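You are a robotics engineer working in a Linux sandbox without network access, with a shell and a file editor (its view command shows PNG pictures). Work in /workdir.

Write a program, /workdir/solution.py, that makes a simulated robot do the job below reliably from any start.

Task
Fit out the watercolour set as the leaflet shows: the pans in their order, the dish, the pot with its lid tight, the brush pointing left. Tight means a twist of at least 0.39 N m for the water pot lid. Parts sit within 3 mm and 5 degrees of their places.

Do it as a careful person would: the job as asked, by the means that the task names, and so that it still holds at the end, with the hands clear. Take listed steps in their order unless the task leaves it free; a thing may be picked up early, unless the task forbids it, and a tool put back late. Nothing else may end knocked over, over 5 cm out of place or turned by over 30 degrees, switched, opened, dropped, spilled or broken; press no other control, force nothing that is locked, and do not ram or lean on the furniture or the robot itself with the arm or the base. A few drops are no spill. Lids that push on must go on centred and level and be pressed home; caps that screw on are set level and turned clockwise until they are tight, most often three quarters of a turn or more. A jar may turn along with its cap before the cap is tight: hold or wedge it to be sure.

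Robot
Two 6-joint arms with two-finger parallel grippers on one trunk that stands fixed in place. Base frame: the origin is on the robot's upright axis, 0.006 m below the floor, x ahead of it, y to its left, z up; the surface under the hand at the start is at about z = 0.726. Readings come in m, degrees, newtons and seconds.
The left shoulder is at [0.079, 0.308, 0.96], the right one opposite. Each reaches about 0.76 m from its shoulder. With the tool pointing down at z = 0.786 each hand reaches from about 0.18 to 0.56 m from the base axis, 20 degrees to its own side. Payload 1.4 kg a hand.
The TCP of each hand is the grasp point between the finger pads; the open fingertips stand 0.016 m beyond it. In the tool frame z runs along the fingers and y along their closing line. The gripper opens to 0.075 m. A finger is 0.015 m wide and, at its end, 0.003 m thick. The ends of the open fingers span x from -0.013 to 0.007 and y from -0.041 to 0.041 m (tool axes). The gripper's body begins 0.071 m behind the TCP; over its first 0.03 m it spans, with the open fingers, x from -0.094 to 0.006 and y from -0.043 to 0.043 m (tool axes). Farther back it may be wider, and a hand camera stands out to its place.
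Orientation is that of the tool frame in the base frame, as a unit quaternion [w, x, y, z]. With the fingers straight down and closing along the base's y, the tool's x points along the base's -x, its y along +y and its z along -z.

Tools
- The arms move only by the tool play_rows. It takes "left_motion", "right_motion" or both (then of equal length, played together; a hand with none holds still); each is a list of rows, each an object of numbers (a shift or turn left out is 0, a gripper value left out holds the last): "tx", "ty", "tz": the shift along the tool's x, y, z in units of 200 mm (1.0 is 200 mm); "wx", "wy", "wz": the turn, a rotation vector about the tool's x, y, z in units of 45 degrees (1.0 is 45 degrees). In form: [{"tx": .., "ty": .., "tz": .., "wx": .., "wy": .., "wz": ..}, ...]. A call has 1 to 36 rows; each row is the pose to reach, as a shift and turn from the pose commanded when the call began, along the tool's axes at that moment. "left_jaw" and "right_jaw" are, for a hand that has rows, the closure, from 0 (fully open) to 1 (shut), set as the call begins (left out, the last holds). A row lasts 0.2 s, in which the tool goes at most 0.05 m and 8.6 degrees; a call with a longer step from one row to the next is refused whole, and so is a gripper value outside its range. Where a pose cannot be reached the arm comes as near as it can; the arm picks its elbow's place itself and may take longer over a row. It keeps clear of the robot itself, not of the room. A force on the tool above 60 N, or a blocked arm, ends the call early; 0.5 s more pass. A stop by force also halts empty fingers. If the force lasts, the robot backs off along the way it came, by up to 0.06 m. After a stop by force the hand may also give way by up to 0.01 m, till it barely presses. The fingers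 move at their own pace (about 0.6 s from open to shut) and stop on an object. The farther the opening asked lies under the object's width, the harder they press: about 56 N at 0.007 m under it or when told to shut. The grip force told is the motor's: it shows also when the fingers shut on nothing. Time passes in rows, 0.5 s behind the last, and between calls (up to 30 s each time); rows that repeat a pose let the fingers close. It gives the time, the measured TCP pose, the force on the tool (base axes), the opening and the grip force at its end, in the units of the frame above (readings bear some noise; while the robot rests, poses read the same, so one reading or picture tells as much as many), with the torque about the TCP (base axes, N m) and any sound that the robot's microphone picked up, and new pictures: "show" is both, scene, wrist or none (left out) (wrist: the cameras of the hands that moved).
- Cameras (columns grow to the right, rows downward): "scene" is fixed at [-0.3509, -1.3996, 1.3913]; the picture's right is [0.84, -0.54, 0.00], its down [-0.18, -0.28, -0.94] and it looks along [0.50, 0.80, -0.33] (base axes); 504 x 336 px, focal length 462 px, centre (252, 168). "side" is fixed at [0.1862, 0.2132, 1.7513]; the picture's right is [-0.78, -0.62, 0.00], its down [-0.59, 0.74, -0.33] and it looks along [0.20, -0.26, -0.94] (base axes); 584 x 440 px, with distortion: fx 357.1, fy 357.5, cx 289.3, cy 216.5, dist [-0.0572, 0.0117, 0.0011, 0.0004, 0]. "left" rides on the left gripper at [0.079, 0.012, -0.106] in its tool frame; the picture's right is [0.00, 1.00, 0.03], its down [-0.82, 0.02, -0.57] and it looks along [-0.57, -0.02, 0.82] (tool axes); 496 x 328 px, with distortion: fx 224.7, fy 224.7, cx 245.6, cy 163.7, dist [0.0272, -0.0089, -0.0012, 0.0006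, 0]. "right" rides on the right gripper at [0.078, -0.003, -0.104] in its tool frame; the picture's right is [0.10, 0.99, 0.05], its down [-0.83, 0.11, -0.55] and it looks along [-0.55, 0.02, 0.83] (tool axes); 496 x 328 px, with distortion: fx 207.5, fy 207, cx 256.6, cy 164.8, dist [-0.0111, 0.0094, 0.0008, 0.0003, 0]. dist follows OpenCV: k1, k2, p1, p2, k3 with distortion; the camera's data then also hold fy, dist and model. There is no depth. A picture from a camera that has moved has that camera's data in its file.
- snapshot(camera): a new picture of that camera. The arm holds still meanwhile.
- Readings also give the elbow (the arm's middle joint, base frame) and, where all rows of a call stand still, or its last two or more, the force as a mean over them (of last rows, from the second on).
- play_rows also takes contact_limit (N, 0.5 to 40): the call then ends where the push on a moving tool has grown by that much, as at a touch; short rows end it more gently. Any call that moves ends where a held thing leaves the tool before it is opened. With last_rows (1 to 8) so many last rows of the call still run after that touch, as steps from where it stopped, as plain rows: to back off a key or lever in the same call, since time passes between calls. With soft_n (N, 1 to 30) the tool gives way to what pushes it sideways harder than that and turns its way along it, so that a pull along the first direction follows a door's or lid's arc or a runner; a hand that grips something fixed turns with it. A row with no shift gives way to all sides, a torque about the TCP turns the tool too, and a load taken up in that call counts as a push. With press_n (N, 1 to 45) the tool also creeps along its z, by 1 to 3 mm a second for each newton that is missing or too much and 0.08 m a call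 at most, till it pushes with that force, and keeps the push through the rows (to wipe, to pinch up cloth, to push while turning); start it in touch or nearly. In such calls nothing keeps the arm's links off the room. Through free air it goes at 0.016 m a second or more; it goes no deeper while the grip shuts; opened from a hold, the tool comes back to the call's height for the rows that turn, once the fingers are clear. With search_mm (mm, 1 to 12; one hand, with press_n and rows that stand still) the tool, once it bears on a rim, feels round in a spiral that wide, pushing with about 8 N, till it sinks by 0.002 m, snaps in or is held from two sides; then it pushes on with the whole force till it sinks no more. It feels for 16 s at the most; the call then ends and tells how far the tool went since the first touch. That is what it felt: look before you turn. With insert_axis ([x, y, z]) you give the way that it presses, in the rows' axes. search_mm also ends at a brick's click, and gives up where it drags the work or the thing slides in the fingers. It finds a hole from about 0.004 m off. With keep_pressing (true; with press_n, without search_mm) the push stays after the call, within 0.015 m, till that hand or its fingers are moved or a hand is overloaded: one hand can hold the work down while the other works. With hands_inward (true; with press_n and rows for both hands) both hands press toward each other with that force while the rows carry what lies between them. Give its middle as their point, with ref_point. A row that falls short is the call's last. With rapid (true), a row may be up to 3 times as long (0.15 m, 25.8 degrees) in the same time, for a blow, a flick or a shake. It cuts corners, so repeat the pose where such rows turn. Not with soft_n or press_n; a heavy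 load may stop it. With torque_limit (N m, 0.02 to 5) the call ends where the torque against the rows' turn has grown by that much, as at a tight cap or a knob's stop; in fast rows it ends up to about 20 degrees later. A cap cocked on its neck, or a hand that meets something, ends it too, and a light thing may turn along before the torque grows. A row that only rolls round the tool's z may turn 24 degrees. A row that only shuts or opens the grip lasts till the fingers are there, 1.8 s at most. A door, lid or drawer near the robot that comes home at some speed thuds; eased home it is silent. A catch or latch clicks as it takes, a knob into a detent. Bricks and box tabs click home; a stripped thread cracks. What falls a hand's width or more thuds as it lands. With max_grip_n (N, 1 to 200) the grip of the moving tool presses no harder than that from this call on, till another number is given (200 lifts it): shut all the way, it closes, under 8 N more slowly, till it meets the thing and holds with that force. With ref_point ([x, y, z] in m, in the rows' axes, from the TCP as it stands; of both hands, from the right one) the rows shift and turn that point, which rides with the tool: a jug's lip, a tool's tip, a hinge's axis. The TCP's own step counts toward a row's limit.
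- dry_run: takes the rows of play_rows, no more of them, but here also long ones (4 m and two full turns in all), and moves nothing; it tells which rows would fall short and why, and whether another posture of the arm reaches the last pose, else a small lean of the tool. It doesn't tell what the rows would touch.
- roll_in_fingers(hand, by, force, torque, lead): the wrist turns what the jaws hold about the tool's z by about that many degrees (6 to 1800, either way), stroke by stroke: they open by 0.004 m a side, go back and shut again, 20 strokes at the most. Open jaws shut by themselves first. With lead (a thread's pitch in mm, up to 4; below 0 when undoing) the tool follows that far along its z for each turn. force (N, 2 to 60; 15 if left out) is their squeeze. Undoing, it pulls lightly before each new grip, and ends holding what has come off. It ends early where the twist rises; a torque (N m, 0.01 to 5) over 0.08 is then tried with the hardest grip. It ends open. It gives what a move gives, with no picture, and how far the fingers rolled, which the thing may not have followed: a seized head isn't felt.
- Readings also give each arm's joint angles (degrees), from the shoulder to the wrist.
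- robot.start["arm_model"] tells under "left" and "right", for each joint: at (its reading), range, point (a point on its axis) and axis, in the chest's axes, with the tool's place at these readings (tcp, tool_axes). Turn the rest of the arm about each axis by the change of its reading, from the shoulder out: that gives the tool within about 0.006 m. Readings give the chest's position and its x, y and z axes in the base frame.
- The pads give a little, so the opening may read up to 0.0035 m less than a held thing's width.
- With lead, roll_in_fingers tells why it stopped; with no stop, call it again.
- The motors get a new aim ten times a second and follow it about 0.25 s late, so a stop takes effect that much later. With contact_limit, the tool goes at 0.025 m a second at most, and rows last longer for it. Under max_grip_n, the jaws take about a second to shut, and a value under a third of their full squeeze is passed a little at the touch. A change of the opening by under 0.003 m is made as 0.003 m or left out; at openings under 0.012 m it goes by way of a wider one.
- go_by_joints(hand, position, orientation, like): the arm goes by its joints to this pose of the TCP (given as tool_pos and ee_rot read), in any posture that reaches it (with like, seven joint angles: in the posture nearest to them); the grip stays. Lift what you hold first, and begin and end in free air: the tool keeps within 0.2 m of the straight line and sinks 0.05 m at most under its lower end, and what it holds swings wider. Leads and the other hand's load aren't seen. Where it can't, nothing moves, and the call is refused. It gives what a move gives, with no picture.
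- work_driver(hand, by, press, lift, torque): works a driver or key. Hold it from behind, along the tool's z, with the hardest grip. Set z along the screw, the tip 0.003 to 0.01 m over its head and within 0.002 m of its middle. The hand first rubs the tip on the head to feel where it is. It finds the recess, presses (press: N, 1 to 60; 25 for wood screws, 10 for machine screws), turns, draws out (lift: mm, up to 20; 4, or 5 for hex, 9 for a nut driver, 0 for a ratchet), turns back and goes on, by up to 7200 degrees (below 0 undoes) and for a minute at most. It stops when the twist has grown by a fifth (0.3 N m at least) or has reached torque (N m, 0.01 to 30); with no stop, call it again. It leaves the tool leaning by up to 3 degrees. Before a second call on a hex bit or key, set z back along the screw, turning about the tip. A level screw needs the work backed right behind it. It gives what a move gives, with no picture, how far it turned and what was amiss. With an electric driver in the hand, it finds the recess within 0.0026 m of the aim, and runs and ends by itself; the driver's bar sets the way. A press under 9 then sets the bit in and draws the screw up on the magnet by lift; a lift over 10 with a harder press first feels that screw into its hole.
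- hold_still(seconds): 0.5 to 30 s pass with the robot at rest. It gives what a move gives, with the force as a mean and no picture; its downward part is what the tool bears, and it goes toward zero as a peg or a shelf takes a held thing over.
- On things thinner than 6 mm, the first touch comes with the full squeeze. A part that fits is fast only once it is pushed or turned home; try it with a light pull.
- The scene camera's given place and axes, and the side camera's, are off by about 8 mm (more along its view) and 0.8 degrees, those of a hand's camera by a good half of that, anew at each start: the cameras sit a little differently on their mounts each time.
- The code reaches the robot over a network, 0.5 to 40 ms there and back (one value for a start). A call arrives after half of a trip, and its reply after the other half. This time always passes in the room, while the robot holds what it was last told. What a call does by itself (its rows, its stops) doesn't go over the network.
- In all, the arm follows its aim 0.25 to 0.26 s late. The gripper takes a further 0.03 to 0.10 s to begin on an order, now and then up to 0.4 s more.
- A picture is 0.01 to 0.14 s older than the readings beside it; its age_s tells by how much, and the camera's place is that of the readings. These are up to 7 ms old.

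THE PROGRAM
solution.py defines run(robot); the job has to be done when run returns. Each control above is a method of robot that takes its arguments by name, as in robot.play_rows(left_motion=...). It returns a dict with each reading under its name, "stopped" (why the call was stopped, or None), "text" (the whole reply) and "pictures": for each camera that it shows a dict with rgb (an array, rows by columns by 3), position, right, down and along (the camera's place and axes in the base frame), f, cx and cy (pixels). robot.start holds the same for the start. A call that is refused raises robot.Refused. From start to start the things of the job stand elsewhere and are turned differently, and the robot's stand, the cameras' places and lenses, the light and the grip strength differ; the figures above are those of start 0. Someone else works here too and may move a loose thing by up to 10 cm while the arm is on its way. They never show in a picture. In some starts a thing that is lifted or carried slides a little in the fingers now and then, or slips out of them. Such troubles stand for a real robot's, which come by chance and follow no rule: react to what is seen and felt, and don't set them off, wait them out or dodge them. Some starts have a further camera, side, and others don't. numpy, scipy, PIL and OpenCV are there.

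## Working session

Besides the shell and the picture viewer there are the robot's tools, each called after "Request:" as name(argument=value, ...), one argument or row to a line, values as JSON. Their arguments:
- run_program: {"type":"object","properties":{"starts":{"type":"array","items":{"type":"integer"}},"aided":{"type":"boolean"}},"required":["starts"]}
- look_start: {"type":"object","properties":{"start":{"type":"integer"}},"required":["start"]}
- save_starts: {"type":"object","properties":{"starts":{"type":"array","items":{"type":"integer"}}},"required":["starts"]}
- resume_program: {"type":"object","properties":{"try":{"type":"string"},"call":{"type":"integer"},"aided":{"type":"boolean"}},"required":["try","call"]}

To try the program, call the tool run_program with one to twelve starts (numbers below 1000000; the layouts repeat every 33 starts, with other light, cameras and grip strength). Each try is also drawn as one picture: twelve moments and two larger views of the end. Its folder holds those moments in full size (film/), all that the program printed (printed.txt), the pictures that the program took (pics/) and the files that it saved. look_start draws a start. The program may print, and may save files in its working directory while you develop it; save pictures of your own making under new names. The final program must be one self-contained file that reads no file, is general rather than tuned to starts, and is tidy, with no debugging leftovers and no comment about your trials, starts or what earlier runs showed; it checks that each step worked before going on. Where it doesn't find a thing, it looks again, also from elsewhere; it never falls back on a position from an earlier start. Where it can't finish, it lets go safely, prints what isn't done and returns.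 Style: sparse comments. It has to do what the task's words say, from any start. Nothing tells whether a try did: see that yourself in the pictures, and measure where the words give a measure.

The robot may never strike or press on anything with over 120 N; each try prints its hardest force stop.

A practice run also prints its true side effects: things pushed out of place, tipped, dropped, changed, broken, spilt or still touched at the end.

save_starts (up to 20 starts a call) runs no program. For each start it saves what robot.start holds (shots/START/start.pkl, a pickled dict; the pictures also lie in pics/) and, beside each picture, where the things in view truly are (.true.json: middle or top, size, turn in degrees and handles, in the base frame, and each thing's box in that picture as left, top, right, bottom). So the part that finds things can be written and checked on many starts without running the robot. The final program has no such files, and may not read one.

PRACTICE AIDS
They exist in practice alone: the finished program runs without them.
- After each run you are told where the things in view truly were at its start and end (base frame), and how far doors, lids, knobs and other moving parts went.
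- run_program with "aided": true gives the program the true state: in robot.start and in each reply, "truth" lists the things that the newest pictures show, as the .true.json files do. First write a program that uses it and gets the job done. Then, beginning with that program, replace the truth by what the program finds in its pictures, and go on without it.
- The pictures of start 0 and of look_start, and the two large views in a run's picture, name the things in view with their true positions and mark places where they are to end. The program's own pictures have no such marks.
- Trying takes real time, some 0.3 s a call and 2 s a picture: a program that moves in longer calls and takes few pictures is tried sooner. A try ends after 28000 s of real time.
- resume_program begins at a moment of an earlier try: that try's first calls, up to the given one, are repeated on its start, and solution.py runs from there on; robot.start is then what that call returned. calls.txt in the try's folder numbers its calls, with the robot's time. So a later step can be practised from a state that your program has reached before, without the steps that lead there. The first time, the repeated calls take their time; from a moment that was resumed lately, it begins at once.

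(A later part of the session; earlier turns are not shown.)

```bash
cd /workdir/dev && cat src/60_hand.py src/65_parts.py src/70_bench.py
```

```text
# ---------------------------------------------------------------- hands

OPEN = 0.075
ROW_UNITS = np.repeat([0.2, 45 * DEG], 3)
# How far an arm's errors may go: trunk turn, joint zeros, sag, tool turn, base shift, stretch of the workspace.
ERROR_SPREAD = np.r_[np.r_[[1.8] * 3, 1.8, 1.2, 1.2, 3, 1.6, 1.6, 0.3, 0.5, 2, 1.5, [0.2] * 3] * DEG,
                     [4 * MM] * 3, [0.4 * MM] * 9]


class Trouble(Exception):
    """A step didn't work out."""


class Hand:
    """One arm. Poses are true poses: the readings corrected by the errors learnt from the pictures."""

    def __init__(self, robot, name):
        self.robot, self.name, self.reply = robot, name, robot.start
        chest = pose(np.array(robot.start["chest axes"], float).T, robot.start["chest position"])
        self.chain = Chain(robot.start["arm_model"][name], chest)
        self.side = np.sign(self.chain.base[1])
        self.errors = np.zeros(len(ERROR_SPREAD))
        self.command = self.reading
        self.mount = self.told_mount = inv(self.reading) @ View(robot.start["pictures"][name]).T
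        self.carried, self.white = {}, 230.0
        self.home = self.polar(30, 0.25, 0.97, 0)

    @property
    def reading(self):
        return pose(from_quaternion(self.reply[self.name + "_ee_rot"]), self.reply[self.name + "_tool_pos"])

    @property
    def gap(self):
        return self.reply[self.name + "_finger_gap"]

    @property
    def T(self):
        return self.true(self.reading)

    @property
    def slack(self):
        """How much farther the command may sink before the hand presses more than lightly on what is under it."""
        return 0.0105 * norm(self.reading[:2, 3] - self.chain.base[:2]) + self.command[2, 3] - self.reading[2, 3]

    def error_basis(self, read):
        q = self.chain.solve(read)[0]
        _, joints, axes = self.chain.walk(q)
        about = lambda axes, points: np.hstack([np.cross(axes, read[:3, 3] - points), axes]).T
        J = about(axes, joints)
        lever = np.sum(np.cross(EZ, apply(read, [-0.02, 0, -0.1]) - joints) * axes, 1) / 0.1
        place = (read[:3, 3] - [0.4, 0.15 * self.side, 0.8]) / 0.1
        return np.hstack([about(np.eye(3), self.chain.base * EZ), J, (J * lever)[:, 1:5],
                          about(read[:3, :3].T, read[:3, 3]), np.eye(6, 3), np.kron(np.eye(6, 3), place)])

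    def true(self, read):
        return nudge(read, self.error_basis(read) @ self.errors)

    def read(self, T):
        read = T
        for _ in range(3):
            read = nudge(T, -self.error_basis(read) @ self.errors)
        return read

    def room(self, T):
        rough = self.chain.solve(T)[1]
        return rough if rough < -0.5 else self.chain.solve(self.read(T))[1]

    def bearing(self, p):
        return np.arctan2(p[1] - self.chain.base[1], p[0] - self.chain.base[0])

    def facing(self, p, pitch=0.0, roll=0.0):
        """The tool at p, pointing down, leaning outward by pitch and rolled about its own axis."""
        return pose(rot(EZ * self.bearing(p)) @ rot(-EY * pitch) @ rot(EZ * roll) @ DOWN, p)

    def polar(self, bearing, radius, z, pitch):
        """A pose by its bearing (degrees, outward of straight ahead) and distance from the arm's base."""
        x, y, _ = self.chain.base + radius * rot(EZ * bearing * DEG * self.side)[:, 0]
        return self.facing((x, y, z), pitch * DEG)

    def aimed(self, target, distance, roll=0, pitch=0):
        """A pose from which the camera sees the target clear of the fingers, or None."""
        back = shift(-self.mount[:3, 3] - distance * unit([-0.3, 0, 0.95]))
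        tries = (self.facing(target, (pitch + more) * DEG, roll * DEG) @ back for more in range(0, 50, 5))
        return next((T for T in tries if self.room(T) > 5 * DEG and T[2, 3] > target[2] + 0.06), None)

    def raised(self, T, by):
        """T lifted, and drawn in as far as the reach demands."""
        inward = -rot(EZ * self.bearing(T[:3, 3]))[:, 0]
        read = self.read(shift(EZ * by) @ T)
        reached = (back for back in np.arange(0, 0.3, 2 * MM) if self.chain.solve(shift(inward * back) @ read)[1] > DEG)
        return shift(EZ * by + inward * next(reached, 0)) @ T

    def play(self, reads, opening=None, **options):
        """Command these readings, one a row."""
        if opening is not None:
            options[self.name + "_jaw"] = float(np.clip(1 - opening / OPEN, 0, 1))
        for first in range(0, len(reads), 36):
            steps = [np.round(gap_between(np.eye(4), inv(self.command) @ read) / ROW_UNITS, 3)
                     for read in reads[first:first + 36]]
            rows = [dict(zip(("tx", "ty", "tz", "wx", "wy", "wz"), step.tolist())) for step in steps]
            self.reply = self.robot.play_rows(**{self.name + "_motion": rows}, **options)
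            self.command = self.command @ nudge(np.eye(4), steps[-1] * ROW_UNITS)
            astray = norm(gap_between(self.command, self.reading)[:3]) > 0.02
            why = self.reply["stopped"] or astray and "it fell short"
            if why or "out of reach" in self.reply["text"]:
                self.settle()
            if why:
                raise Trouble("%s hand: %s" % (self.name, why))

    def settle(self):
        """After a move that was cut short, make the commanded pose a known one again."""
        self.command, like = self.reading, np.zeros(7)
        like[self.chain.used] = self.chain.solve(self.command)[0] / DEG
        with contextlib.suppress(self.robot.Refused):
            self.reply = self.robot.go_by_joints(hand=self.name, position=self.command[:3, 3].tolist(),
                                                 orientation=to_quaternion(self.command).tolist(), like=like.tolist())

    def between(self, A, B, pace):
        d = gap_between(A, B)
        n = int(max(1, np.ceil(norm(d[:3]) / pace), np.ceil(norm(d[3:]) / (7.5 * DEG))))
        return [nudge(A, d * (i + 1) / n) for i in range(n)]

    def arc(self, start, goal):
        """Rows from one reading to another by way of the joints, with the height changing evenly."""
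        q0, q1 = self.chain.solve(start)[0], self.chain.solve(goal)[0]
        path = []
        for t in np.linspace(0, 1, 81)[1:-1]:
            A = self.chain.walk(q0 + (q1 - q0) * t)[0]
            level = shift(0, 0, start[2, 3] + (goal[2, 3] - start[2, 3]) * t - A[2, 3]) @ A
            path.append(level if self.chain.solve(level)[1] > 0 else A)
        path.append(goal)
        rows = [start]
        for here, ahead in zip(path, path[1:] + [None]):
            d = None if ahead is None else gap_between(rows[-1], ahead)
            if d is None or norm(d[:3]) > 0.03 or norm(d[3:]) > 7.5 * DEG:
                rows += self.between(rows[-1], here, 0.035)
        return rows

    def step(self, d, pace=0.006, **options):
        """Shift and turn the command by d, as far as the arm reaches."""
        d = np.r_[d, np.zeros(6 - len(d))]
        for share in (1, 0.6, 0.3, 0):
            goal = self.read(nudge(self.true(self.command), d * share))
            if self.chain.solve(goal)[1] > min(-0.5 * DEG, self.chain.solve(self.command)[1]):
                break
        self.play(self.between(self.command, goal, pace) + [goal], **options)

    def move(self, T, pace=0.012, **options):
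        """Go straight to a pose nearby, keeping the command's lead over the arm."""
        self.step(gap_between(self.T, T), pace, **options)

    def set_jaw(self, opening, rows=3, **options):
        self.play([self.command] * rows, opening, **options)

    def look(self):
        """A picture taken at rest."""
        for _ in range(3):
            view = View(self.robot.snapshot(camera=self.name)["pictures"][self.name])
            if norm(gap_between(view.T, self.reading @ self.told_mount)[:3]) < 0.4 * MM:
                break
            self.play([self.command] * 2)
        view.hand, view.reading, view.gap = self, self.reading, self.gap
        view.eye, view.grazing, view.found = None, [], {}
        return self.locate(view)

    @functools.lru_cache(64)
    def body(self, gap):
        """Points on fingers, gripper, wrist and camera, in the tool's frame."""
        points = []
        for z in (16, 13, 9, 4, -2, -9, -17, -26, -35, -44, -53, -64):
            thick = np.interp(-z, -FINGER_OUTER[:, 2], FINGER_OUTER[:, 1])
            back = np.interp(-z, -FINGER_INNER[1:, 2], FINGER_INNER[1:, 0])
            across = [side * (gap / 2 / MM + t) for side in (-1, 1) for t in (0, thick)]
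            points += itertools.product(np.linspace(back, 6.5, 4), across, [z])
        points += itertools.product(np.linspace(-94, 8, 5), np.linspace(-48, 48, 5), (-66, -100))
        points += itertools.product((-80, -8), (-38, 38), (-140, -195))
        camera = apply(self.told_mount, np.array(list(itertools.product((-20, -7, 7, 20), (-9, 9), (-18, 0)))) * MM)
        return np.vstack([np.array(points) * MM, camera])

    def locate(self, view):
        view.tool = self.true(view.reading)
        view.T = view.tool @ self.mount
        view.free[:] = 1
        blank_gripper(view, view.tool, view.gap + 6 * MM * bool(self.carried))
        return view

    def learn_mount(self, views):
        """Find how the camera sits from the fingers' outline, which stays sharp in the mean of the views."""
        view = View(dict(self.robot.start["pictures"][self.name], rgb=np.mean([v.rgb for v in views], 0)))
        view.T = self.mount
        model = finger_shape(np.mean([v.gap for v in views]))
        moves = np.array(list(itertools.product(np.arange(-12, 13) * MM, repeat=3)))
        T = shift(moves[sweep(view, model, np.eye(4), moves).argmax()])
        fit = fit_pose(view, lambda eye: model, T, np.r_[[4 * MM] * 3, [0.3 * DEG] * 3])
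        if fit.support > 0.7:
            self.mount = inv(fit.T) @ self.mount
        self.white = np.median([v.white for v in views])


def learn_errors(hands, views, holder, board, k):
    """Fit both arms' errors, the poses of holder and board and the set's scale to what the views saw of them."""
    views = [view for view in views if view.eye is not None or view.grazing]
    bases = [view.hand.error_basis(view.reading) * ERROR_SPREAD for view in views]
    units = np.r_[[MM] * 3, [DEG] * 3]
    level = 0.1 * DEG if slope(holder) < 1.3 * DEG and any(view.grazing for view in views) else 2 * DEG

    def unpack(x):
        return (nudge(holder, x[:6] * units), nudge(board, np.r_[x[6:9], 0, 0, x[9]] * units), MM * (1 + x[10] / 100),
                dict(zip(hands, x[11:].reshape(len(hands), -1))))

    def misfit(x):
        H, B, scale, errors = unpack(x)
        one_trunk = (errors[hands[0]] - errors[hands[1]])[:3] * 6
        out = [x[11:], one_trunk, [x[10] / 3], x[6:10] / 50, H[:2, 2] / level]
        for view, basis in zip(views, bases):
            tool = nudge(view.reading, basis @ errors[view.hand])
            if view.eye is not None:
                d = gap_between(tool, H @ pose(view.eye, view.eye[:3, 3] * scale) @ inv(view.hand.mount))
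                d /= units * np.repeat([0.9, 0.2], 3) * max(1, norm(view.eye[:3, 3]) / 250) ** 2
                out.append(d / (1 + d @ d / 25) ** 0.4)
            if view.grazing:
                rays, points, tangents = map(np.array, zip(*view.grazing))
                C = inv(B) @ tool @ view.hand.mount
                sight = points * scale - C[:3, 3]
                d = np.sum(unit(np.cross(rays @ C[:3, :3].T, tangents)) * unit(sight), 1) / 0.005
                out.append(d / (1 + d * d / 6) ** 0.4)
        return np.concatenate(out)

    x = np.concatenate([np.zeros(10), [(k / MM - 1) * 100]] + [hand.errors / ERROR_SPREAD for hand in hands])
    holder, board, k, errors = unpack(least_squares(misfit, x, max_nfev=15, ftol=1e-3).x)
    for hand in hands:
        hand.errors = errors[hand] * ERROR_SPREAD
    return holder, board, k
# ---------------------------------------------------------------- parts

TIP = np.array([0.5, 0, 10.15]) * MM  # the middle of the fingertip, which reaches TIP_R beyond it
TIP_R = 5.85 * MM


def grip_pose(depth, pitch, yaw=0.0, along=0.0):
    """The tool in a part's frame, its tips reaching this deep and leaning about the closing line."""
    corner = TIP_R * (np.cos(pitch) + abs(np.sin(pitch)) + 1) / 2
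    return shift(along, 0, corner - depth) @ turn(EZ * yaw) @ turn(-EY * pitch) @ pose(DOWN) @ shift(-TIP)


class Grip:
    def __init__(self, T, width, cost, spare=7 * MM, neat=True):
        self.T, self.width, self.cost, self.opening, self.neat = T, width, cost, width + 2 * spare, neat


class Part:
    """A round part. Its frame lies in the middle of its top; sizes are in mm at scale 1.

    rim is where its foot meets the mouth of its seat, in the holder's frame; from there it sinks by depth."""
    period, tries, lean, tip, leeway, push, squeeze = 0.0, 6, 0.0, 1.0, 2.0, 0.0, 40
    play = np.array([12, 12, 0.03])  # how freely a fit may turn it about its axes

    def __init__(self, name):
        self.name, self.T, self.home = name, None, None

    @property
    def top(self):
        return self.height

    def shape(self, eye, k):
        return self.outline(eye, k)

    def mistakes(self, T, k):
        return [T]

    def turns(self):
        """The turns that leave the part looking the same."""
        return [turn(EZ * a * DEG) for a in range(0, 360, 15)]

    def clamped(self, T):
        """Its pose in the tool's frame, once the jaws have centred and squared it."""
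        return pose(swing(T[:3, 2], T[:3, 2] * [1, 0, 1]) @ T[:3, :3], T[:3, 3] * [1, 0, 1])

    def grips(self, k):
        return [Grip(grip_pose(self.bite * MM, pitch * DEG), 2 * self.half[1] * k, ((pitch - 8) / 30) ** 2)
                for pitch in (-10, 0, 10, 20, 28, 35, 42, 48)]

    def box(self, T, k):
        return T @ shift(0, 0, -self.height / 2 * k), np.r_[self.half, self.height / 2] * k, not self.period

    def points(self, k):
        T, half, is_round = self.box(np.eye(4), k)
        rim = ring((0, 0, 0), half[0], ANY, 12) if is_round else rectangle((0, 0, 0), *half[:2], ANY, 7 * MM, 0, -3 * MM)
        return apply(T, np.vstack([rim[:, :3] + side * half[2] * EZ for side in (-1, 1)]))

    def sunk(self, k):
        """How deep in its seat the part is let go, with the fingertips clear of the holder."""
        return min(self.depth * k, self.height * k - (self.bite + 2) * MM)

    def seat(self, k, above=None):
        """The part's pose in the holder's frame: seated, or with its foot this high above the rim."""
        return shift(np.add(self.rim, (0, 0, self.height)) * k + EZ * (-self.depth * k if above is None else above))


class Pan(Part):
    half, height, depth, bite = (PAN_X, PAN_Y), PAN_Z, 6.0, 6.3
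    period, tries, lean, play = np.pi, 24, 1.0, np.array([12, 12, 8])
    check = staticmethod(looks_like_pan)

    def __init__(self, paint):
        super().__init__(paint + " pan")
        ink = np.array(PAINTS[paint]) - 0.8
        self.paint, self.ink, self.rim = paint, 1.2 * ink / np.abs(ink).sum(), None
< truncated lines 309-364 >
...e lies in its middle."""
    half, height, top, depth, bite, rim = (96.4, BRUSH_R), BRUSH_R, 15.0, 9.0, 7.0, (np.mean(CRADLE_XS), CRADLE_Y, CRADLE_Z)
    period, leeway, play = 2 * np.pi, 0.7, np.array([0.03, 6, 8])
    outline, check = staticmethod(brush_shape), staticmethod(looks_like_brush)

    def sunk(self, k):
        return self.depth * k - MM

    def mistakes(self, T, k):
        return [T, T @ shift(60 * k, 0, 0) @ turn(EZ * np.pi)]

    def turns(self):
        return [turn(EX * a * DEG) for a in range(-48, 49, 8)]

    def clamped(self, T):
        return pose(swing(T[:3, 0], T[:3, 0] * [1, 0, 1]) @ T[:3, :3], T[:3, 3] * [1, 0, 1])

    def grips(self, k):
        """The camera looks down on the ferrule or on the end of the handle."""
        return [Grip(shift(x, 0, 0) @ grip_pose(self.bite * MM, pitch * DEG, yaw), 2 * BRUSH_R * k, ((pitch - 8) / 30) ** 2)
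                for yaw, x in ((0, 0), (np.pi, 25 * k)) for pitch in (-20, -10, 0, 10, 20, 30, 38)]

    def box(self, T, k):
        return T, np.r_[self.half, BRUSH_R] * k, False


def distances(points, box):
    """How far the points lie from a box or an upright cylinder; below 0 inside it."""
    T, half, is_round = box
    P = np.abs(apply(inv(T), points))
    if is_round:
        P[..., 0], P[..., 1] = norm(P[..., :2]), 0
    P -= half
    return norm(np.maximum(P, 0)) + np.minimum(P.max(-1), 0)


def clearance(points, boxes, margin=0.0):
    return min((np.min(distances(points, box) - margin) for box in boxes), default=np.inf)
# ---------------------------------------------------------------- what lies where

# Outlooks: bearing, distance from the arm's base, height, pitch.
HIGH = ((20, 0.34, 0.96, 0), (-15, 0.32, 0.98, 0), (-45, 0.36, 0.96, 0), (-50, 0.24, 0.98, 0), (-25, 0.17, 0.93, -12),
        (15, 0.17, 0.93, -12))
LOW = ((-22, 0.21, 0.87, -8), (-22, 0.32, 0.87, 0), (-22, 0.43, 0.88, 0), (-12, 0.47, 0.9, 10), (14, 0.47, 0.9, 10),
       (20, 0.41, 0.9, 0), (20, 0.32, 0.88, 0), (20, 0.21, 0.87, -8))
WIDE = ((-38, 0.33, 0.87, 0), (-36, 0.46, 0.88, 10), (-22, 0.55, 0.88, 22), (0, 0.55, 0.88, 22), (16, 0.55, 0.88, 22),
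        (32, 0.44, 0.88, 5), (40, 0.3, 0.87, 0), (0, 0.4, 0.86, 0), (0, 0.28, 0.86, -5))


class Bench:
    def __init__(self, robot):
        self.hands = [Hand(robot, name) for name in ("left", "right")]
        self.pans = [Pan(paint) for paint in PAINTS]
        self.dish, self.pot, self.lid, self.brush = Dish("dish"), Pot("pot"), Lid("lid"), Brush("brush")
        self.jar, self.tight = Jar("closed pot"), False
        self.parts = self.pans + [self.dish, self.pot, self.lid, self.brush]
        self.holder, self.board, self.k = None, None, MM

    @property
    def table(self):
        return self.board[2, 3] - BOARD_Z * self.k

    @property
    def sheet(self):
        """The plane in which the leaflet leans, behind the board."""
        return self.board @ shift(BOARD_X * self.k + 0.025, 0, 0) @ pose(rot(EY * 20 * DEG) @ np.array([-EY, EZ, -EX]).T)

    def inside(self, slab, half, p):
        """How far inside the outline of the board or the holder a point lies."""
        return np.min(np.array(half) * self.k - np.abs(apply(inv(slab), p)[..., :2]), -1)

    def on_board(self, p):
        return self.inside(self.board, (BOARD_X, BOARD_Y), p)

    def on_holder(self, p):
        return self.inside(self.holder, (HOLDER_X, HOLDER_Y), p)

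    def ground(self, p):
        if self.on_holder(p) > 0:
            return self.holder[2, 3]
        return self.board[2, 3] if self.on_board(p) > 0 else self.table

    def boxes(self, *without):
        """All that a hand must keep clear of."""
        k = self.k
        slab = lambda T, *half: (T @ shift(0, 0, -half[2] * k), np.array(half) * k, False)
        fixed = [slab(shift(0, 0, self.table), 2000, 2000, 100), slab(self.board, BOARD_X, BOARD_Y, 20),
                 slab(self.holder, HOLDER_X, HOLDER_Y, 20), slab(self.sheet @ shift(0.07, 0.1, 0.01), 260, 190, 50),
                 slab(self.board @ shift(0.07, -BOARD_Y * k - 0.14, 0.08), 100, 80, 50),
                 (shift(0, 0, self.hands[0].chain.base[2] - 0.16), np.array([0.168, 0.47, 0.1]), False)]
        fixed += [(shift(hand.chain.base), np.array([0.078, 0.078, 0.13]), True) for hand in self.hands]
        fixed += [slab(self.holder @ shift(np.array([x, CRADLE_Y, CRADLE_Z]) * k), 5, 10, 7) for x in CRADLE_XS]
        return fixed + [part.box(part.T, k) for part in self.parts if part.T is not None and part not in without]

    def travel(self, hand, goal, opening=None):
        """Up, across and down, no higher than what lies between demands."""
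        start, ends = hand.command, (hand.true(hand.command), goal)
        if self.board is None:
            heights, boxes = [max(T[2, 3] for T in ends)], []
        else:
            heights, boxes = min(T[2, 3] for T in ends) + np.arange(0, 0.2, 0.015), self.boxes(*hand.carried)
        points = np.vstack([hand.body(opening or hand.gap)] + [apply(T, part.points(self.k)) for part, T in hand.carried.items()])
        best = -np.inf, None
        for z in heights:
            arc = hand.arc(*[hand.read(hand.raised(T, max(z - T[2, 3], 0))) for T in ends])
            free = clearance(np.array([apply(hand.true(read), points) for read in arc]), boxes)
            if free > best[0] + 2 * MM:
                best = free, arc
            if free > 0.015:
                break
        arc, end = best[1], hand.read(goal)
        rows = hand.between(start, arc[0], 0.015) + arc + arc[-1:] + hand.between(arc[-1], end, 0.015) + [end] * 2
        hand.play(rows, opening)

    def park(self, hand):
        if norm(gap_between(hand.T, hand.home)[:3]) > 0.04:
            self.travel(hand, hand.home)

    def other(self, hand):
        return self.hands[hand is self.hands[0]]

    def tour(self, hand, poses):
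        self.park(self.other(hand))
        for T in poses:
            if T is not None:
                with contextlib.suppress(Trouble):
                    self.travel(hand, hand.raised(T, 0), None if hand.carried else OPEN)
                yield hand.look()

    def holder_edges(self, eye):
        """The edges of the holder and of the pans in it, without those that seated parts hide."""
        seated = [part for part in self.parts if part.home is not None]
        models = [holder_shape(eye, self.k)]
        for pan in (part for part in seated if part in self.pans):
            at = pan.seat(self.k)[:3, 3]
            models.append(pan.outline(eye - at, self.k)[::3] + np.r_[at, np.zeros(9), 30 + seated.index(pan)])
        model = np.vstack(models)
        sight = model[:, None, :3] + unit(eye - model[:, None, :3]) * np.arange(0, 0.08, 4 * MM)[:, None]
        shown = np.ones(len(model), bool)
        for i, part in enumerate(seated):
            shown &= (distances(sight, part.box(part.home, self.k)).min(1) > 1.8 * MM) | (model[:, 12] == 30 + i)
        return model[shown]

    def fit_holder(self, view, search=8 * MM):
        return fit_pose(view, self.holder_edges, self.holder, spread(8, 2), search, reaches=(4, 3, 2, 1.5))

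    def spot_holder(self, view):
        """The whole holder, near where it was or anywhere in the view; None if it isn't plainly there."""
        seats = [seat for seat, part in ((8, self.dish), (9, self.pot)) if part.home is None]
        if self.holder is None:
            return find_holder(view, 0.75, self.k, self.holder_edges, seats)
        fit = self.fit_holder(view, 12 * MM)
        return fit if whole_holder(fit, seats) else find_holder(view, self.holder[2, 3], self.k, self.holder_edges, seats)

    def calibrate(self):
        """Find holder and board, and learn from many views of them where the hands truly are."""
        def keep(view, fit):
            if fit is not None:
                eye = inv(fit.T) @ view.T
                view.eye, self.holder = pose(eye, eye[:3, 3] / self.k), fit.T

        def learn(board):
            self.holder, board, self.k = learn_errors(self.hands, views, self.holder, board, self.k)
            for view in views:
                view.hand.locate(view)
            return board

        views = []
        for aside in (0, -14, 14):
            for hand in self.hands:
                seen = list(self.tour(hand, [hand.polar(bearing + aside, *rest) for bearing, *rest in HIGH]))
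                hand.learn_mount(seen)
                for view in map(hand.locate, seen):
                    keep(view, self.spot_holder(view))
                views += seen
            if self.holder is not None:
                break
        else:
            raise Trouble("the holder wasn't found")
        learn(np.eye(4))
        for hand in self.hands[::-1]:
            aims = ((0.33, 0, 0), (0.27, -55, 0), (0.22, -30, 10), (0.2, 0, 0), (0.22, 40, 15), (0.26, 70, 0))
            for view in self.tour(hand, (hand.aimed(self.holder[:3, 3], *aim) for aim in aims)):
                keep(view, self.spot_holder(view))
                views.append(view)
                learn(np.eye(4))
            for view in self.tour(hand, [hand.polar(*outlook) for outlook in LOW]):
                fit = self.fit_holder(view)
                keep(view, fit if whole_holder(fit) else None)
                views.append(view)
        learn(np.eye(4))
        board = find_board(views, self.holder[2, 3] - HOLDER_Z * self.k, self.k)
        if board is None:
            raise Trouble("the work board wasn't found")
        for _ in range(2):
            for view in views:
                view.grazing = board_rays(view, board, self.k)
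            board = learn(board)
        self.board = board
        return views

    def read_leaflet(self, views):
        """Give each pan the pocket in which the leaflet shows its colour."""
        hand = self.hands[1]
        closer = (hand.aimed(apply(self.sheet, (x, 0.06, 0)), 0.27, 0, 30) for x in (0.2, 0.1, 0.28, 0, -0.1))
        readings = [paint_costs(tints) for view in views if (tints := read_panel(view, self.sheet)) is not None]
        for view in self.tour(hand, closer) if len(readings) < 2 else ():
            if (tints := read_panel(view, self.sheet)) is not None:
                readings.append(paint_costs(tints))
        if not readings:
            print("The leaflet couldn't be read: the pans go in the order of the colour wheel.")
        pockets = linear_sum_assignment(sum(readings))[1] if readings else range(8)
        note('leaflet', len(readings), pockets)
        for pan, pocket in zip(self.pans, pockets):
            pan.rim = pocket_middle(pocket)

    def groups(self, views, samples, anywhere):
        """Sightings of parts like these, gathered by place: (weight, pose, tint), the best supported first."""
        seen = []
        levels = [self.table + 6 * MM] + [self.holder[2, 3] - 3 * MM] * anywhere
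        for view, part in itertools.product(views, samples):
            if part not in view.found:
                view.found[part] = [fit for z in levels for fit in sightings(view, part, z, self.k)]
            for fit in view.found[part]:
                p = view.on_plane(view.project(fit.T[:3, 3]), self.ground(fit.T[:3, 3]) + part.top * self.k)
                behind = clearance(np.linspace(p, view.T[:3, 3], 20), self.boxes()[3:4]) < -0.01
                if (anywhere or self.on_holder(p) < 0) and not behind and abs(fit.T[2, 3] - p[2]) < 0.02:
                    weight = fit.support ** 4 * min(1.5, (0.3 / norm(p - view.T[:3, 3])) ** 2)
                    seen.append((weight, pose(rot(EZ * heading(fit.T)), p), tint_of(view, fit.T, self.k), view.hand))
        main = max(self.hands, key=lambda hand: sum(s[0] for s in seen if s[3] is hand))
        groups = []
        for s in sorted(seen, key=lambda s: -s[0]):
            group = next((g for g in groups if norm(g[0][1][:2, 3] - s[1][:2, 3]) < 0.024), None)
            groups.append([s]) if group is None else group.append(s)
        out = []
        for group in groups:
            weights = np.array([s[0] for s in group])
            T = pose(group[0][1], np.average([s[1][:3, 3] for s in group], 0, weights ** 3))
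            # Glare only ever adds white, so the deeper tints are the truer ones.
            tints = sorted([s[2] for s in group if s[3] is main] or [s[2] for s in group], key=min)
            out.append((weights.sum(), T, tints[len(tints) // 4]))
        return sorted(out, key=lambda g: -g[0])

    def assign(self, views, wanted):
        """Set the poses of the wanted parts, and of their kin, from the views. Returns those that weren't found."""
        sure = []
        for kin in [self.pans] + [[part] for part in self.parts[8:]]:
            if not set(kin) & set(wanted):
                continue
            painted = kin is self.pans
            anywhere = any(part.T is not None for part in kin if part in wanted)
            groups = self.groups(views, kin[:1] + kin[3:5], anywhere)[:20]
            cost = np.full((len(kin), len(groups) + len(kin)), 1.0)
            for (i, part), (j, (weight, T, tint)) in itertools.product(enumerate(kin), enumerate(groups)):
                stayed = part.T is not None and norm(part.T[:2, 3] - T[:2, 3]) < 0.016
                cost[i, j] = (0.6 / (1 + weight) + painted * paint_costs([tint])[i, 0]
                              + (part not in wanted) * (0.08 - 0.3 * stayed) + (part.home is not None and not stayed))
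            for i, j in zip(*linear_sum_assignment(cost)):
                if j < len(groups) and groups[j][0] > 0.9 and kin[i].home is None:
                    kin[i].T = groups[j][1]
                    sure.append(kin[i])
                note('assign', kin[i].name, cost[i, j], j < len(groups) and (groups[j][0], groups[j][1][:3, 3] * 1000, groups[j][2]))
        return [part for part in wanted if part not in sure]

    def nearest_hand(self, p):
        return min(self.hands, key=lambda hand: norm(p[:2] - hand.chain.base[:2]) - bool(hand.carried))

    def search(self, wanted, views=()):
        """Look for these parts: in the views at hand, around where they last were, then all over the table."""
        rounds = []
        for p in (np.r_[part.T[:2, 3], self.board[2, 3] + 0.02] for part in wanted if part.T is not None):
            hand = self.nearest_hand(p)
            rounds.append((hand, [hand.aimed(p, 0.24, roll) for roll in (-30, 0, 30)]))
            rounds.append((hand, [hand.aimed(q, 0.2) for q in ring(p, 0.1, ANY, 6)[:, :3] if q[0] > 0.22]))
        hands = self.hands[::-1] if wanted[0] not in self.pans else self.hands
        rounds += [(hand, [hand.polar(*outlook) for outlook in tour]) for tour in (WIDE, LOW) for hand in hands]
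        views = list(views)
        wanted = self.assign(views, wanted)
        for hand, poses in rounds:
            if wanted:
                views += self.tour(hand, poses)
                wanted = self.assign(views, wanted)
        if wanted:
            raise Trouble("not found: " + ", ".join(part.name for part in wanted))
```

```bash
cd /workdir/dev && sed -n 60,140p src/65_parts.py; cat src/80_plan.py src/85_handle.py
```

```text
        return min(self.depth * k, self.height * k - (self.bite + 2) * MM)

    def seat(self, k, above=None):
        """The part's pose in the holder's frame: seated, or with its foot this high above the rim."""
        return shift(np.add(self.rim, (0, 0, self.height)) * k + EZ * (-self.depth * k if above is None else above))


class Pan(Part):
    half, height, depth, bite = (PAN_X, PAN_Y), PAN_Z, 6.0, 6.3
    period, tries, lean, play = np.pi, 24, 1.0, np.array([12, 12, 8])
    check = staticmethod(looks_like_pan)

    def __init__(self, paint):
        super().__init__(paint + " pan")
        ink = np.array(PAINTS[paint]) - 0.8
        self.paint, self.ink, self.rim = paint, 1.2 * ink / np.abs(ink).sum(), None

    def outline(self, eye, k):
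        return paint_shape(eye, k, self.ink)

    def shape(self, eye, k):
        return pan_shape(eye, k, self.ink)

    def turns(self):
        return [np.eye(4), turn(EZ * np.pi)]

    def clamped(self, T):
        across = T[:3, np.abs(T[1, :2]).argmax()]
        return pose(swing(across, across * EY) @ T[:3, :3], T[:3, 3] * [1, 0, 1])

    def grips(self, k):
        """By the ends or by the sides; a far pan also nearer to one edge, or askew so that the jaws square it."""
        grips = []
        for yaw, half, near, cost in ((0, PAN_Y, 5, 0), (90, PAN_X, 12, 0.5)):
            ways = [(pitch, 0, 0) for pitch in (-20, -10, 0, 10, 20, 28, 35, 42)]
            ways += itertools.product((30, 34, 38, 41, 44, 47, 50), [near], (0, -18, 18))
            for pitch, along, askew in ways:
                T = turn(EZ * yaw * DEG) @ grip_pose(self.bite * MM, pitch * DEG, askew * DEG, -along * MM)
                grips.append(Grip(T, 2 * half * k, ((pitch - 8) / 30) ** 2 + cost + 0.6 * bool(along) + 2 * bool(askew),
                                  (5 + 6 * bool(askew)) * MM, not along))
        return grips


class Dish(Part):
    half, height, depth, bite, rim = (DISH_R, DISH_R), DISH_Z, 5.5, 9.0, (*DISH_SEAT, 0)
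    outline, check, lean = staticmethod(dish_shape), staticmethod(looks_like_dish), 0.7


class Pot(Part):
    half, height, depth, bite, rim = (POT_R, POT_R), POT_Z, 13.4, 25.0, (*POT_SEAT, 0)
    outline, check, push = staticmethod(pot_shape), staticmethod(looks_like_pot), 2.5


class Lid(Part):
    half, height, depth, bite, rim = (LID_R, LID_R), LID_Z, 5.8, 9.0, (*POT_SEAT, POT_Z - Pot.depth)
    outline, check, lean, tip, squeeze = staticmethod(lid_shape), staticmethod(looks_like_lid), 1.3, -0.9, 200

    def shape(self, eye, k):
        return lid_shape(eye, k, ANY)

    def sunk(self, k):
        return self.depth * k


class Jar(Part):
    """The pot with its lid screwed on."""
    half, height, depth, bite, rim, push, squeeze = Lid.half, JAR_Z, Pot.depth, Lid.bite, Pot.rim, Pot.push, Lid.squeeze
    outline, shape, check = staticmethod(jar_shape), staticmethod(jar_shape), staticmethod(looks_like_lid)


class Brush(Part):
    """Its frame lies in its middle."""
    half, height, top, depth, bite, rim = (96.4, BRUSH_R), BRUSH_R, 15.0, 9.0, 7.0, (np.mean(CRADLE_XS), CRADLE_Y, CRADLE_Z)
    period, leeway, play = 2 * np.pi, 0.7, np.array([0.03, 6, 8])
    outline, check = staticmethod(brush_shape), staticmethod(looks_like_brush)

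    def sunk(self, k):
        return self.depth * k - MM

    def mistakes(self, T, k):
        return [T, T @ shift(60 * k, 0, 0) @ turn(EZ * np.pi)]
# ---------------------------------------------------------------- choosing grips

HAND_OVER = 1.5  # what it costs to put a part down on the way and take it anew


class Planner(Bench):
    def effort(self, hand, tool, opening, boxes, care):
        """How awkward it is to work with the tool in this pose; infinite if it can't be done."""
        room = hand.room(tool)
        if room < -0.5 * DEG:
            return np.inf
        body = hand.body(opening)
        boxes = [box for box in boxes if norm(box[0][:3, 3] - tool[:3, 3]) < norm(box[1]) + 0.24]
        free = clearance(apply(tool, body), boxes, 0.05 * norm((body - TIP) * [1, 0, 1]))
        if free < -5 * MM:
            return np.inf
        sight = np.arccos(unit(tool[:3, :3] @ (hand.mount[:3, 3] - TIP))[2])
        return (max(1 - room / (14 * DEG), 0) ** 2 + 0.4 * max(1 - free / (1.5 * MM), 0) ** 2
                + (care * max(sight - 50 * DEG, 0) / (20 * DEG)) ** 2 + 6 * (room < 2 * DEG or free < -1.5 * MM))

    def easiest(self, hand, part, grip, T, care=0.5):
        """The least effort, and the tool pose for it, with which the hand holds the part at T."""
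        boxes = self.boxes(part, *hand.carried)
        opening = grip.opening if care < 1 else grip.width + 4 * MM
        tools = [T @ S @ grip.T for S in part.turns()]
        return min(((self.effort(hand, tool, opening, boxes, care), tool) for tool in tools), key=lambda e: e[0])

    def target(self, part):
        """Where the part is let go over its seat."""
        return self.holder @ part.seat(self.k, -part.sunk(self.k))

    def free_spots(self, part):
        """Poses in which the part stands level and clear of all else, each with its cost."""
        boxes = self.boxes(part)[2:]
        radius = norm(part.half) * self.k if part.period else part.half[0] * self.k
        for x, y in itertools.product(np.arange(-0.275, 0.1, 0.03), np.arange(-0.27, 0.34, 0.03)):
            p = apply(self.board, (x, y, 0))
            p[2] = self.ground(p) + part.height * self.k
            free = clearance(p - EZ * (part.height - 10) * self.k, boxes) - radius
            if abs(self.on_board(p)) > radius + 0.012 and free > 0.018:
                yield shift(p), 0.3 * max(1 - free / 0.05, 0)

    def stopover(self, part, holds):
        """The cheapest spot to stand the part on that suits all these pairs of hand and grip."""
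        def handy(spot):
            return spot[1] + sum(20 * (norm(spot[0][:2, 3] - hand.chain.base[:2]) - 0.36
                                       - 0.2 * np.sin(slope(grip.T))) ** 2 for hand, grip in holds)

        best = np.inf, None
        for n, (spot, cost) in enumerate(sorted(self.free_spots(part), key=handy)):
            if n >= 8 and best[1] is not None:
                break
            for yaw in np.arange(0, part.period or 0.1, 22.5 * DEG):
                total, T = cost, spot @ turn(EZ * yaw)
                for hand, grip in holds:
                    total += self.easiest(hand, part, grip, T)[0] if total < best[0] else 0
                best = min(best, (total, T), key=lambda b: b[0])
        return best

    def ways_home(self, part):
        """All pairs of hand and grip, and what it costs to seat the part with each."""
        holds = [(hand, grip) for hand in self.hands for grip in part.grips(self.k)]
        return holds, np.array([self.easiest(hand, part, grip, self.target(part), 1)[0] + grip.cost / 2
                                if grip.neat else np.inf for hand, grip in holds])

    def plan(self, part):
        """Hand, grip and tool pose for taking the part, and a spot to stand it on if it can't go straight home."""
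        holds, put = self.ways_home(part)
        takes = [self.easiest(hand, part, grip, part.T) for hand, grip in holds]
        take = np.array([cost for cost, _ in takes]) + [grip.cost / 2 for _, grip in holds]
        i = np.argmin(take + put)
        best = take[i] + put[i], i, None
        for i, j in itertools.product(np.argsort(take)[:3], np.argsort(put)[:3]):
            if take[i] + put[j] + HAND_OVER < best[0] - (0.6 if best[2] is not None else 0):
                cost, spot = self.stopover(part, [holds[i], holds[j]])
                best = min(best, (take[i] + put[j] + HAND_OVER + cost / 2, i, spot), key=lambda b: b[0])
        cost, i, spot = best
        if cost == np.inf:
            raise Trouble("no way to bring the %s to its place" % part.name)
        note('plan', part.name, cost, take[i], put[i], put.min(), holds[i][0].name, 'pitch', 180 - slope(holds[i][1].T) / DEG, 'width', holds[i][1].width * 1000, spot is not None and spot[:3, 3] * 1000)
        return *holds[i], takes[i][1], spot
# ---------------------------------------------------------------- taking and putting

GENTLE = 1.0 * MM  # a row's length where a touch is to be expected


def within(d, across, height, degrees):
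    return norm(d[:2]) < across * MM and abs(d[2]) < height * MM and norm(d[3:]) < degrees * DEG


def across_sight(view, A, B):
    """How far two poses lie apart across the line of sight, where a picture is exact, and along it."""
    sight, d = unit(A[:3, 3] - view.T[:3, 3]), B[:3, 3] - A[:3, 3]
    return norm(np.cross(d, sight)), d @ sight


class Handler(Planner):
    def set_holder(self, T):
        self.holder = T
        for part in self.parts:
            if part.home is not None:
                part.T = T @ part.home

    def follow_holder(self, view, search=8 * MM):
        free = view.free.copy()
        for part in self.parts:
            if part.T is not None and part.home is None and self.on_holder(part.T[:3, 3]) > -0.02:
                blank(view, apply(part.T, part.points(self.k)))
        fit = max((self.fit_holder(view, reach) for reach in (0, search)), key=lambda fit: fit.closeness)
        view.free = free
        note('holder', fit.support, fit.count, gap_between(self.holder, fit.T) / U)
        if fit.support < 0.55 or fit.count < 30:
            raise Trouble("the holder isn't where it was")
        self.set_holder(fit.T)

    def follow(self, view, part, search, steady=False):
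        """Bring the part's pose up to date. It keeps its tilt, a steady one its place too, unless plainly changed."""
        def shape(eye):
            model = part.shape(eye, self.k)
            P = apply(part.T, model[:, :3])
            return model[(self.on_holder(P) < 0) | (apply(inv(self.holder), P)[:, 2] > 2.5 * MM)]

        turns = np.array([0, -6, 6]) * DEG if part.period and search > 5 * MM else (0,)
        fit = fit_pose(view, shape, part.T, spread(6, part.play * EZ + 0.03), search, turns)
        loose = fit_pose(view, shape, fit.T, spread(6, part.play), reaches=(5, 4, 3, 2, 1.5))
        note(part.name, fit.support, fit.count, gap_between(part.T, fit.T) / U, 'loose', loose.closeness - fit.closeness, slope(inv(fit.T) @ loose.T) / DEG)
        if slope(inv(fit.T) @ loose.T) > 3 * DEG and loose.closeness > fit.closeness + 0.1:
            fit = loose
        if fit.support < 0.55 or fit.count < 20:
            raise Trouble("the %s isn't where it was" % part.name)
        across, along = across_sight(view, part.T, fit.T)
        if not steady or fit is loose:
            part.T = fit.T
        elif across > 0.7 * MM:
            part.T = shift(unit(part.T[:3, 3] - view.T[:3, 3]) * (np.clip(along, -across, across) - along)) @ fit.T

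    def watch(self, hand, part, search=5 * MM, steady=False):
        view = hand.look()
        if part in hand.carried:
            part.T = view.tool @ hand.carried[part]
        self.follow(view, part, search, steady)
        if part in hand.carried:
            hand.carried[part] = inv(view.tool) @ part.T
        return view

    def take(self, part):
        """Pick the part up. Returns the hand, and the spot to stand the part on if it can't go straight home."""
        for _ in range(3):
            hand, grip, tool, spot = self.plan(part)
            planned, hold = part.T, inv(part.T) @ tool
            self.park(self.other(hand))
            self.travel(hand, hand.raised(tool, 0.05 + part.bite * MM), OPEN)
            self.watch(hand, part, 18 * MM)
            if within(gap_between(planned, part.T), 8, 8, 5):
                break
        self.close_on(hand, part, hold, grip)
        hand.move(hand.raised(hand.T, 0.022), 4 * MM)
        self.watch(hand, part, 8 * MM)
        return hand, spot

    def close_on(self, hand, part, hold, grip, from_above=True):
        for above, across, height, pace in [(part.bite + 10, 2, 4, 12 * MM)] * from_above + [(0, 2.5, 1, 2.5 * MM)]:
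            for _ in range(6):
                d = gap_between(hand.T, hand.raised(part.T @ hold, above * MM))
                note('reach', above, d / U)
                if within(d, across, height, 2):
                    break
                hand.step(d, pace, opening=grip.opening)
                self.watch(hand, part)
            if not within(d, 6, 5, 6):
                raise Trouble("the %s is out of reach" % part.name)
        hand.set_jaw(0, 5, max_grip_n=part.squeeze)
        note('gap', hand.gap * 1000, grip.width * 1000)
        if abs(hand.gap - grip.width + 1.5 * MM) > 3.5 * MM:
            raise Trouble("the fingers missed the %s" % part.name)
        hand.carried[part], part.home = part.clamped(inv(hand.T) @ part.T), None

    def let_go(self, hand, part):
        part.T = hand.T @ hand.carried[part]
        hand.carried.clear()
        hand.set_jaw(hand.gap + 7 * MM, 4)
        hand.step(EZ * (part.bite + 6) * MM, 4 * MM)
        hand.move(hand.raised(hand.T, 0.02), opening=OPEN)

    def as_held(self, hand, part):
        return Grip(inv(hand.carried[part]), hand.gap, 0, 3 * MM)

    def stand(self, hand, part, spot=None):
        """Stand the part on the spot, or on another if the hand can't reach that one as it holds the part."""
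        held = self.as_held(hand, part)
        if spot is None or self.easiest(hand, part, held, spot)[0] > 5:
            holds, costs = self.ways_home(part)
            found = (self.stopover(part, [(hand, held)] + after)[1] for after in ([holds[costs.argmin()]], []))
            spot = next((T for T in found if T is not None), None)
            if spot is None:
                raise Trouble("there is no room to put the %s down" % part.name)
        tool = self.easiest(hand, part, held, spot)[1]
        spot = tool @ hand.carried[part]
        self.travel(hand, hand.raised(tool, 0.012))
        with contextlib.suppress(Trouble):
            self.watch(hand, part, 8 * MM)
        hand.move(spot @ inv(hand.carried[part]), GENTLE)
        self.let_go(hand, part)
        part.T = levelled(part.T)

    def insert(self, hand, part):
        """Lower the part into its seat, one corner first if it leans, and stand it upright there."""
        k = self.k
        cost, tool = self.easiest(hand, part, self.as_held(hand, part), self.target(part), 1)
        if cost == np.inf:
            raise Trouble("the %s can't be seated as it is held" % part.name)
        S, foot = inv(self.target(part)) @ tool @ hand.carried[part], shift(0, 0, -part.height * k)

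        def goal(above, aside=(0, 0), lean=0):
            tipped = pose(rot(np.array([-3.2 * corner[1], 5 * corner[0], 0]) * lean * part.tip * DEG), np.r_[aside, 0] * MM)
            return self.holder @ part.seat(k, above * MM) @ foot @ tipped @ inv(foot) @ S

        def off(T):
            return gap_between(part.T @ inv(S) @ foot, T @ inv(S) @ foot)

        def height():
            return -off(goal(0))[:3] @ self.holder[:3, 2]

        def steer(T, pace=GENTLE):
            d = gap_between(hand.T, T @ inv(hand.carried[part]))
            if pace == GENTLE:
                if not within(off(T), 9, 20, 14):
                    raise Trouble("the %s has strayed from its seat" % part.name)
                d[2] = max(d[2], -hand.slack - max(height(), part.push * MM))
            hand.step(d, pace)
            self.follow_holder(self.watch(hand, part, steady=True))
            note('AT', gap_between(part.seat(k, 0) @ foot, inv(self.holder) @ part.T @ inv(S) @ foot) / U, 'slack', hand.slack * 1000, 'F', hand.reply[hand.name + '_contact_force'])

        boxes, efforts = self.boxes(*hand.carried), {}
        for corner in itertools.product((-part.lean, part.lean), repeat=2):
            efforts[corner] = self.effort(hand, goal(0, lean=1) @ inv(hand.carried[part]), hand.gap, boxes, 1)
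        corner = np.array(min(efforts, key=efforts.get))
        note('corner', corner, cost)
        self.travel(hand, hand.raised(goal(0, -1.3 * corner, 1) @ inv(hand.carried[part]), 0.024))
        self.follow_holder(self.watch(hand, part, 8 * MM), 16 * MM)
        for _ in range(7):
            steer(goal(5, -1.3 * corner, 1), 4 * MM)
            if within(off(goal(5, -1.3 * corner, 1)), 1, 2, 1.2):
                break
        steer(goal(-1, -1.3 * corner, 1))
        for i in range(9):
            if height() < -2.2 * MM:
                break
            steer(goal(-3.5, (0.5 + 0.15 * i) * corner + 0.2 * i * rot(EZ * 2.4 * i)[:2, 0], 1))
        else:
            raise Trouble("the %s doesn't go in" % part.name)
        for _ in range(7):
            steer(goal(-part.sunk(k) / MM))
            if within(off(goal(-part.sunk(k) / MM)), part.leeway, 1.5, 2):
                break

    def check_seat(self, view, part):
        """Note where the part lies at its seat, and whether that is home."""
        part.home = None
        self.follow_holder(view)
        self.follow(view, part, 8 * MM)
        seat = self.holder @ part.seat(self.k)
        across, along = across_sight(view, seat, part.T)
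        turned = min(norm(rotvec(inv(seat @ S) @ part.T) * (part.play > 1)) for S in part.turns())
        note('HOME', part.name, across * 1000, along * 1000, turned / DEG, gap_between(part.seat(self.k), inv(self.holder) @ part.T)[:3] * 1000)
        if across < 1.5 * MM and abs(along) < 3.5 * MM and turned < 4 * DEG:
            part.home = inv(self.holder) @ part.T

    def put(self, hand, part):
        self.insert(hand, part)
        self.let_go(hand, part)
        part.T = self.holder @ part.seat(self.k)
        self.check_seat(hand.look(), part)
```

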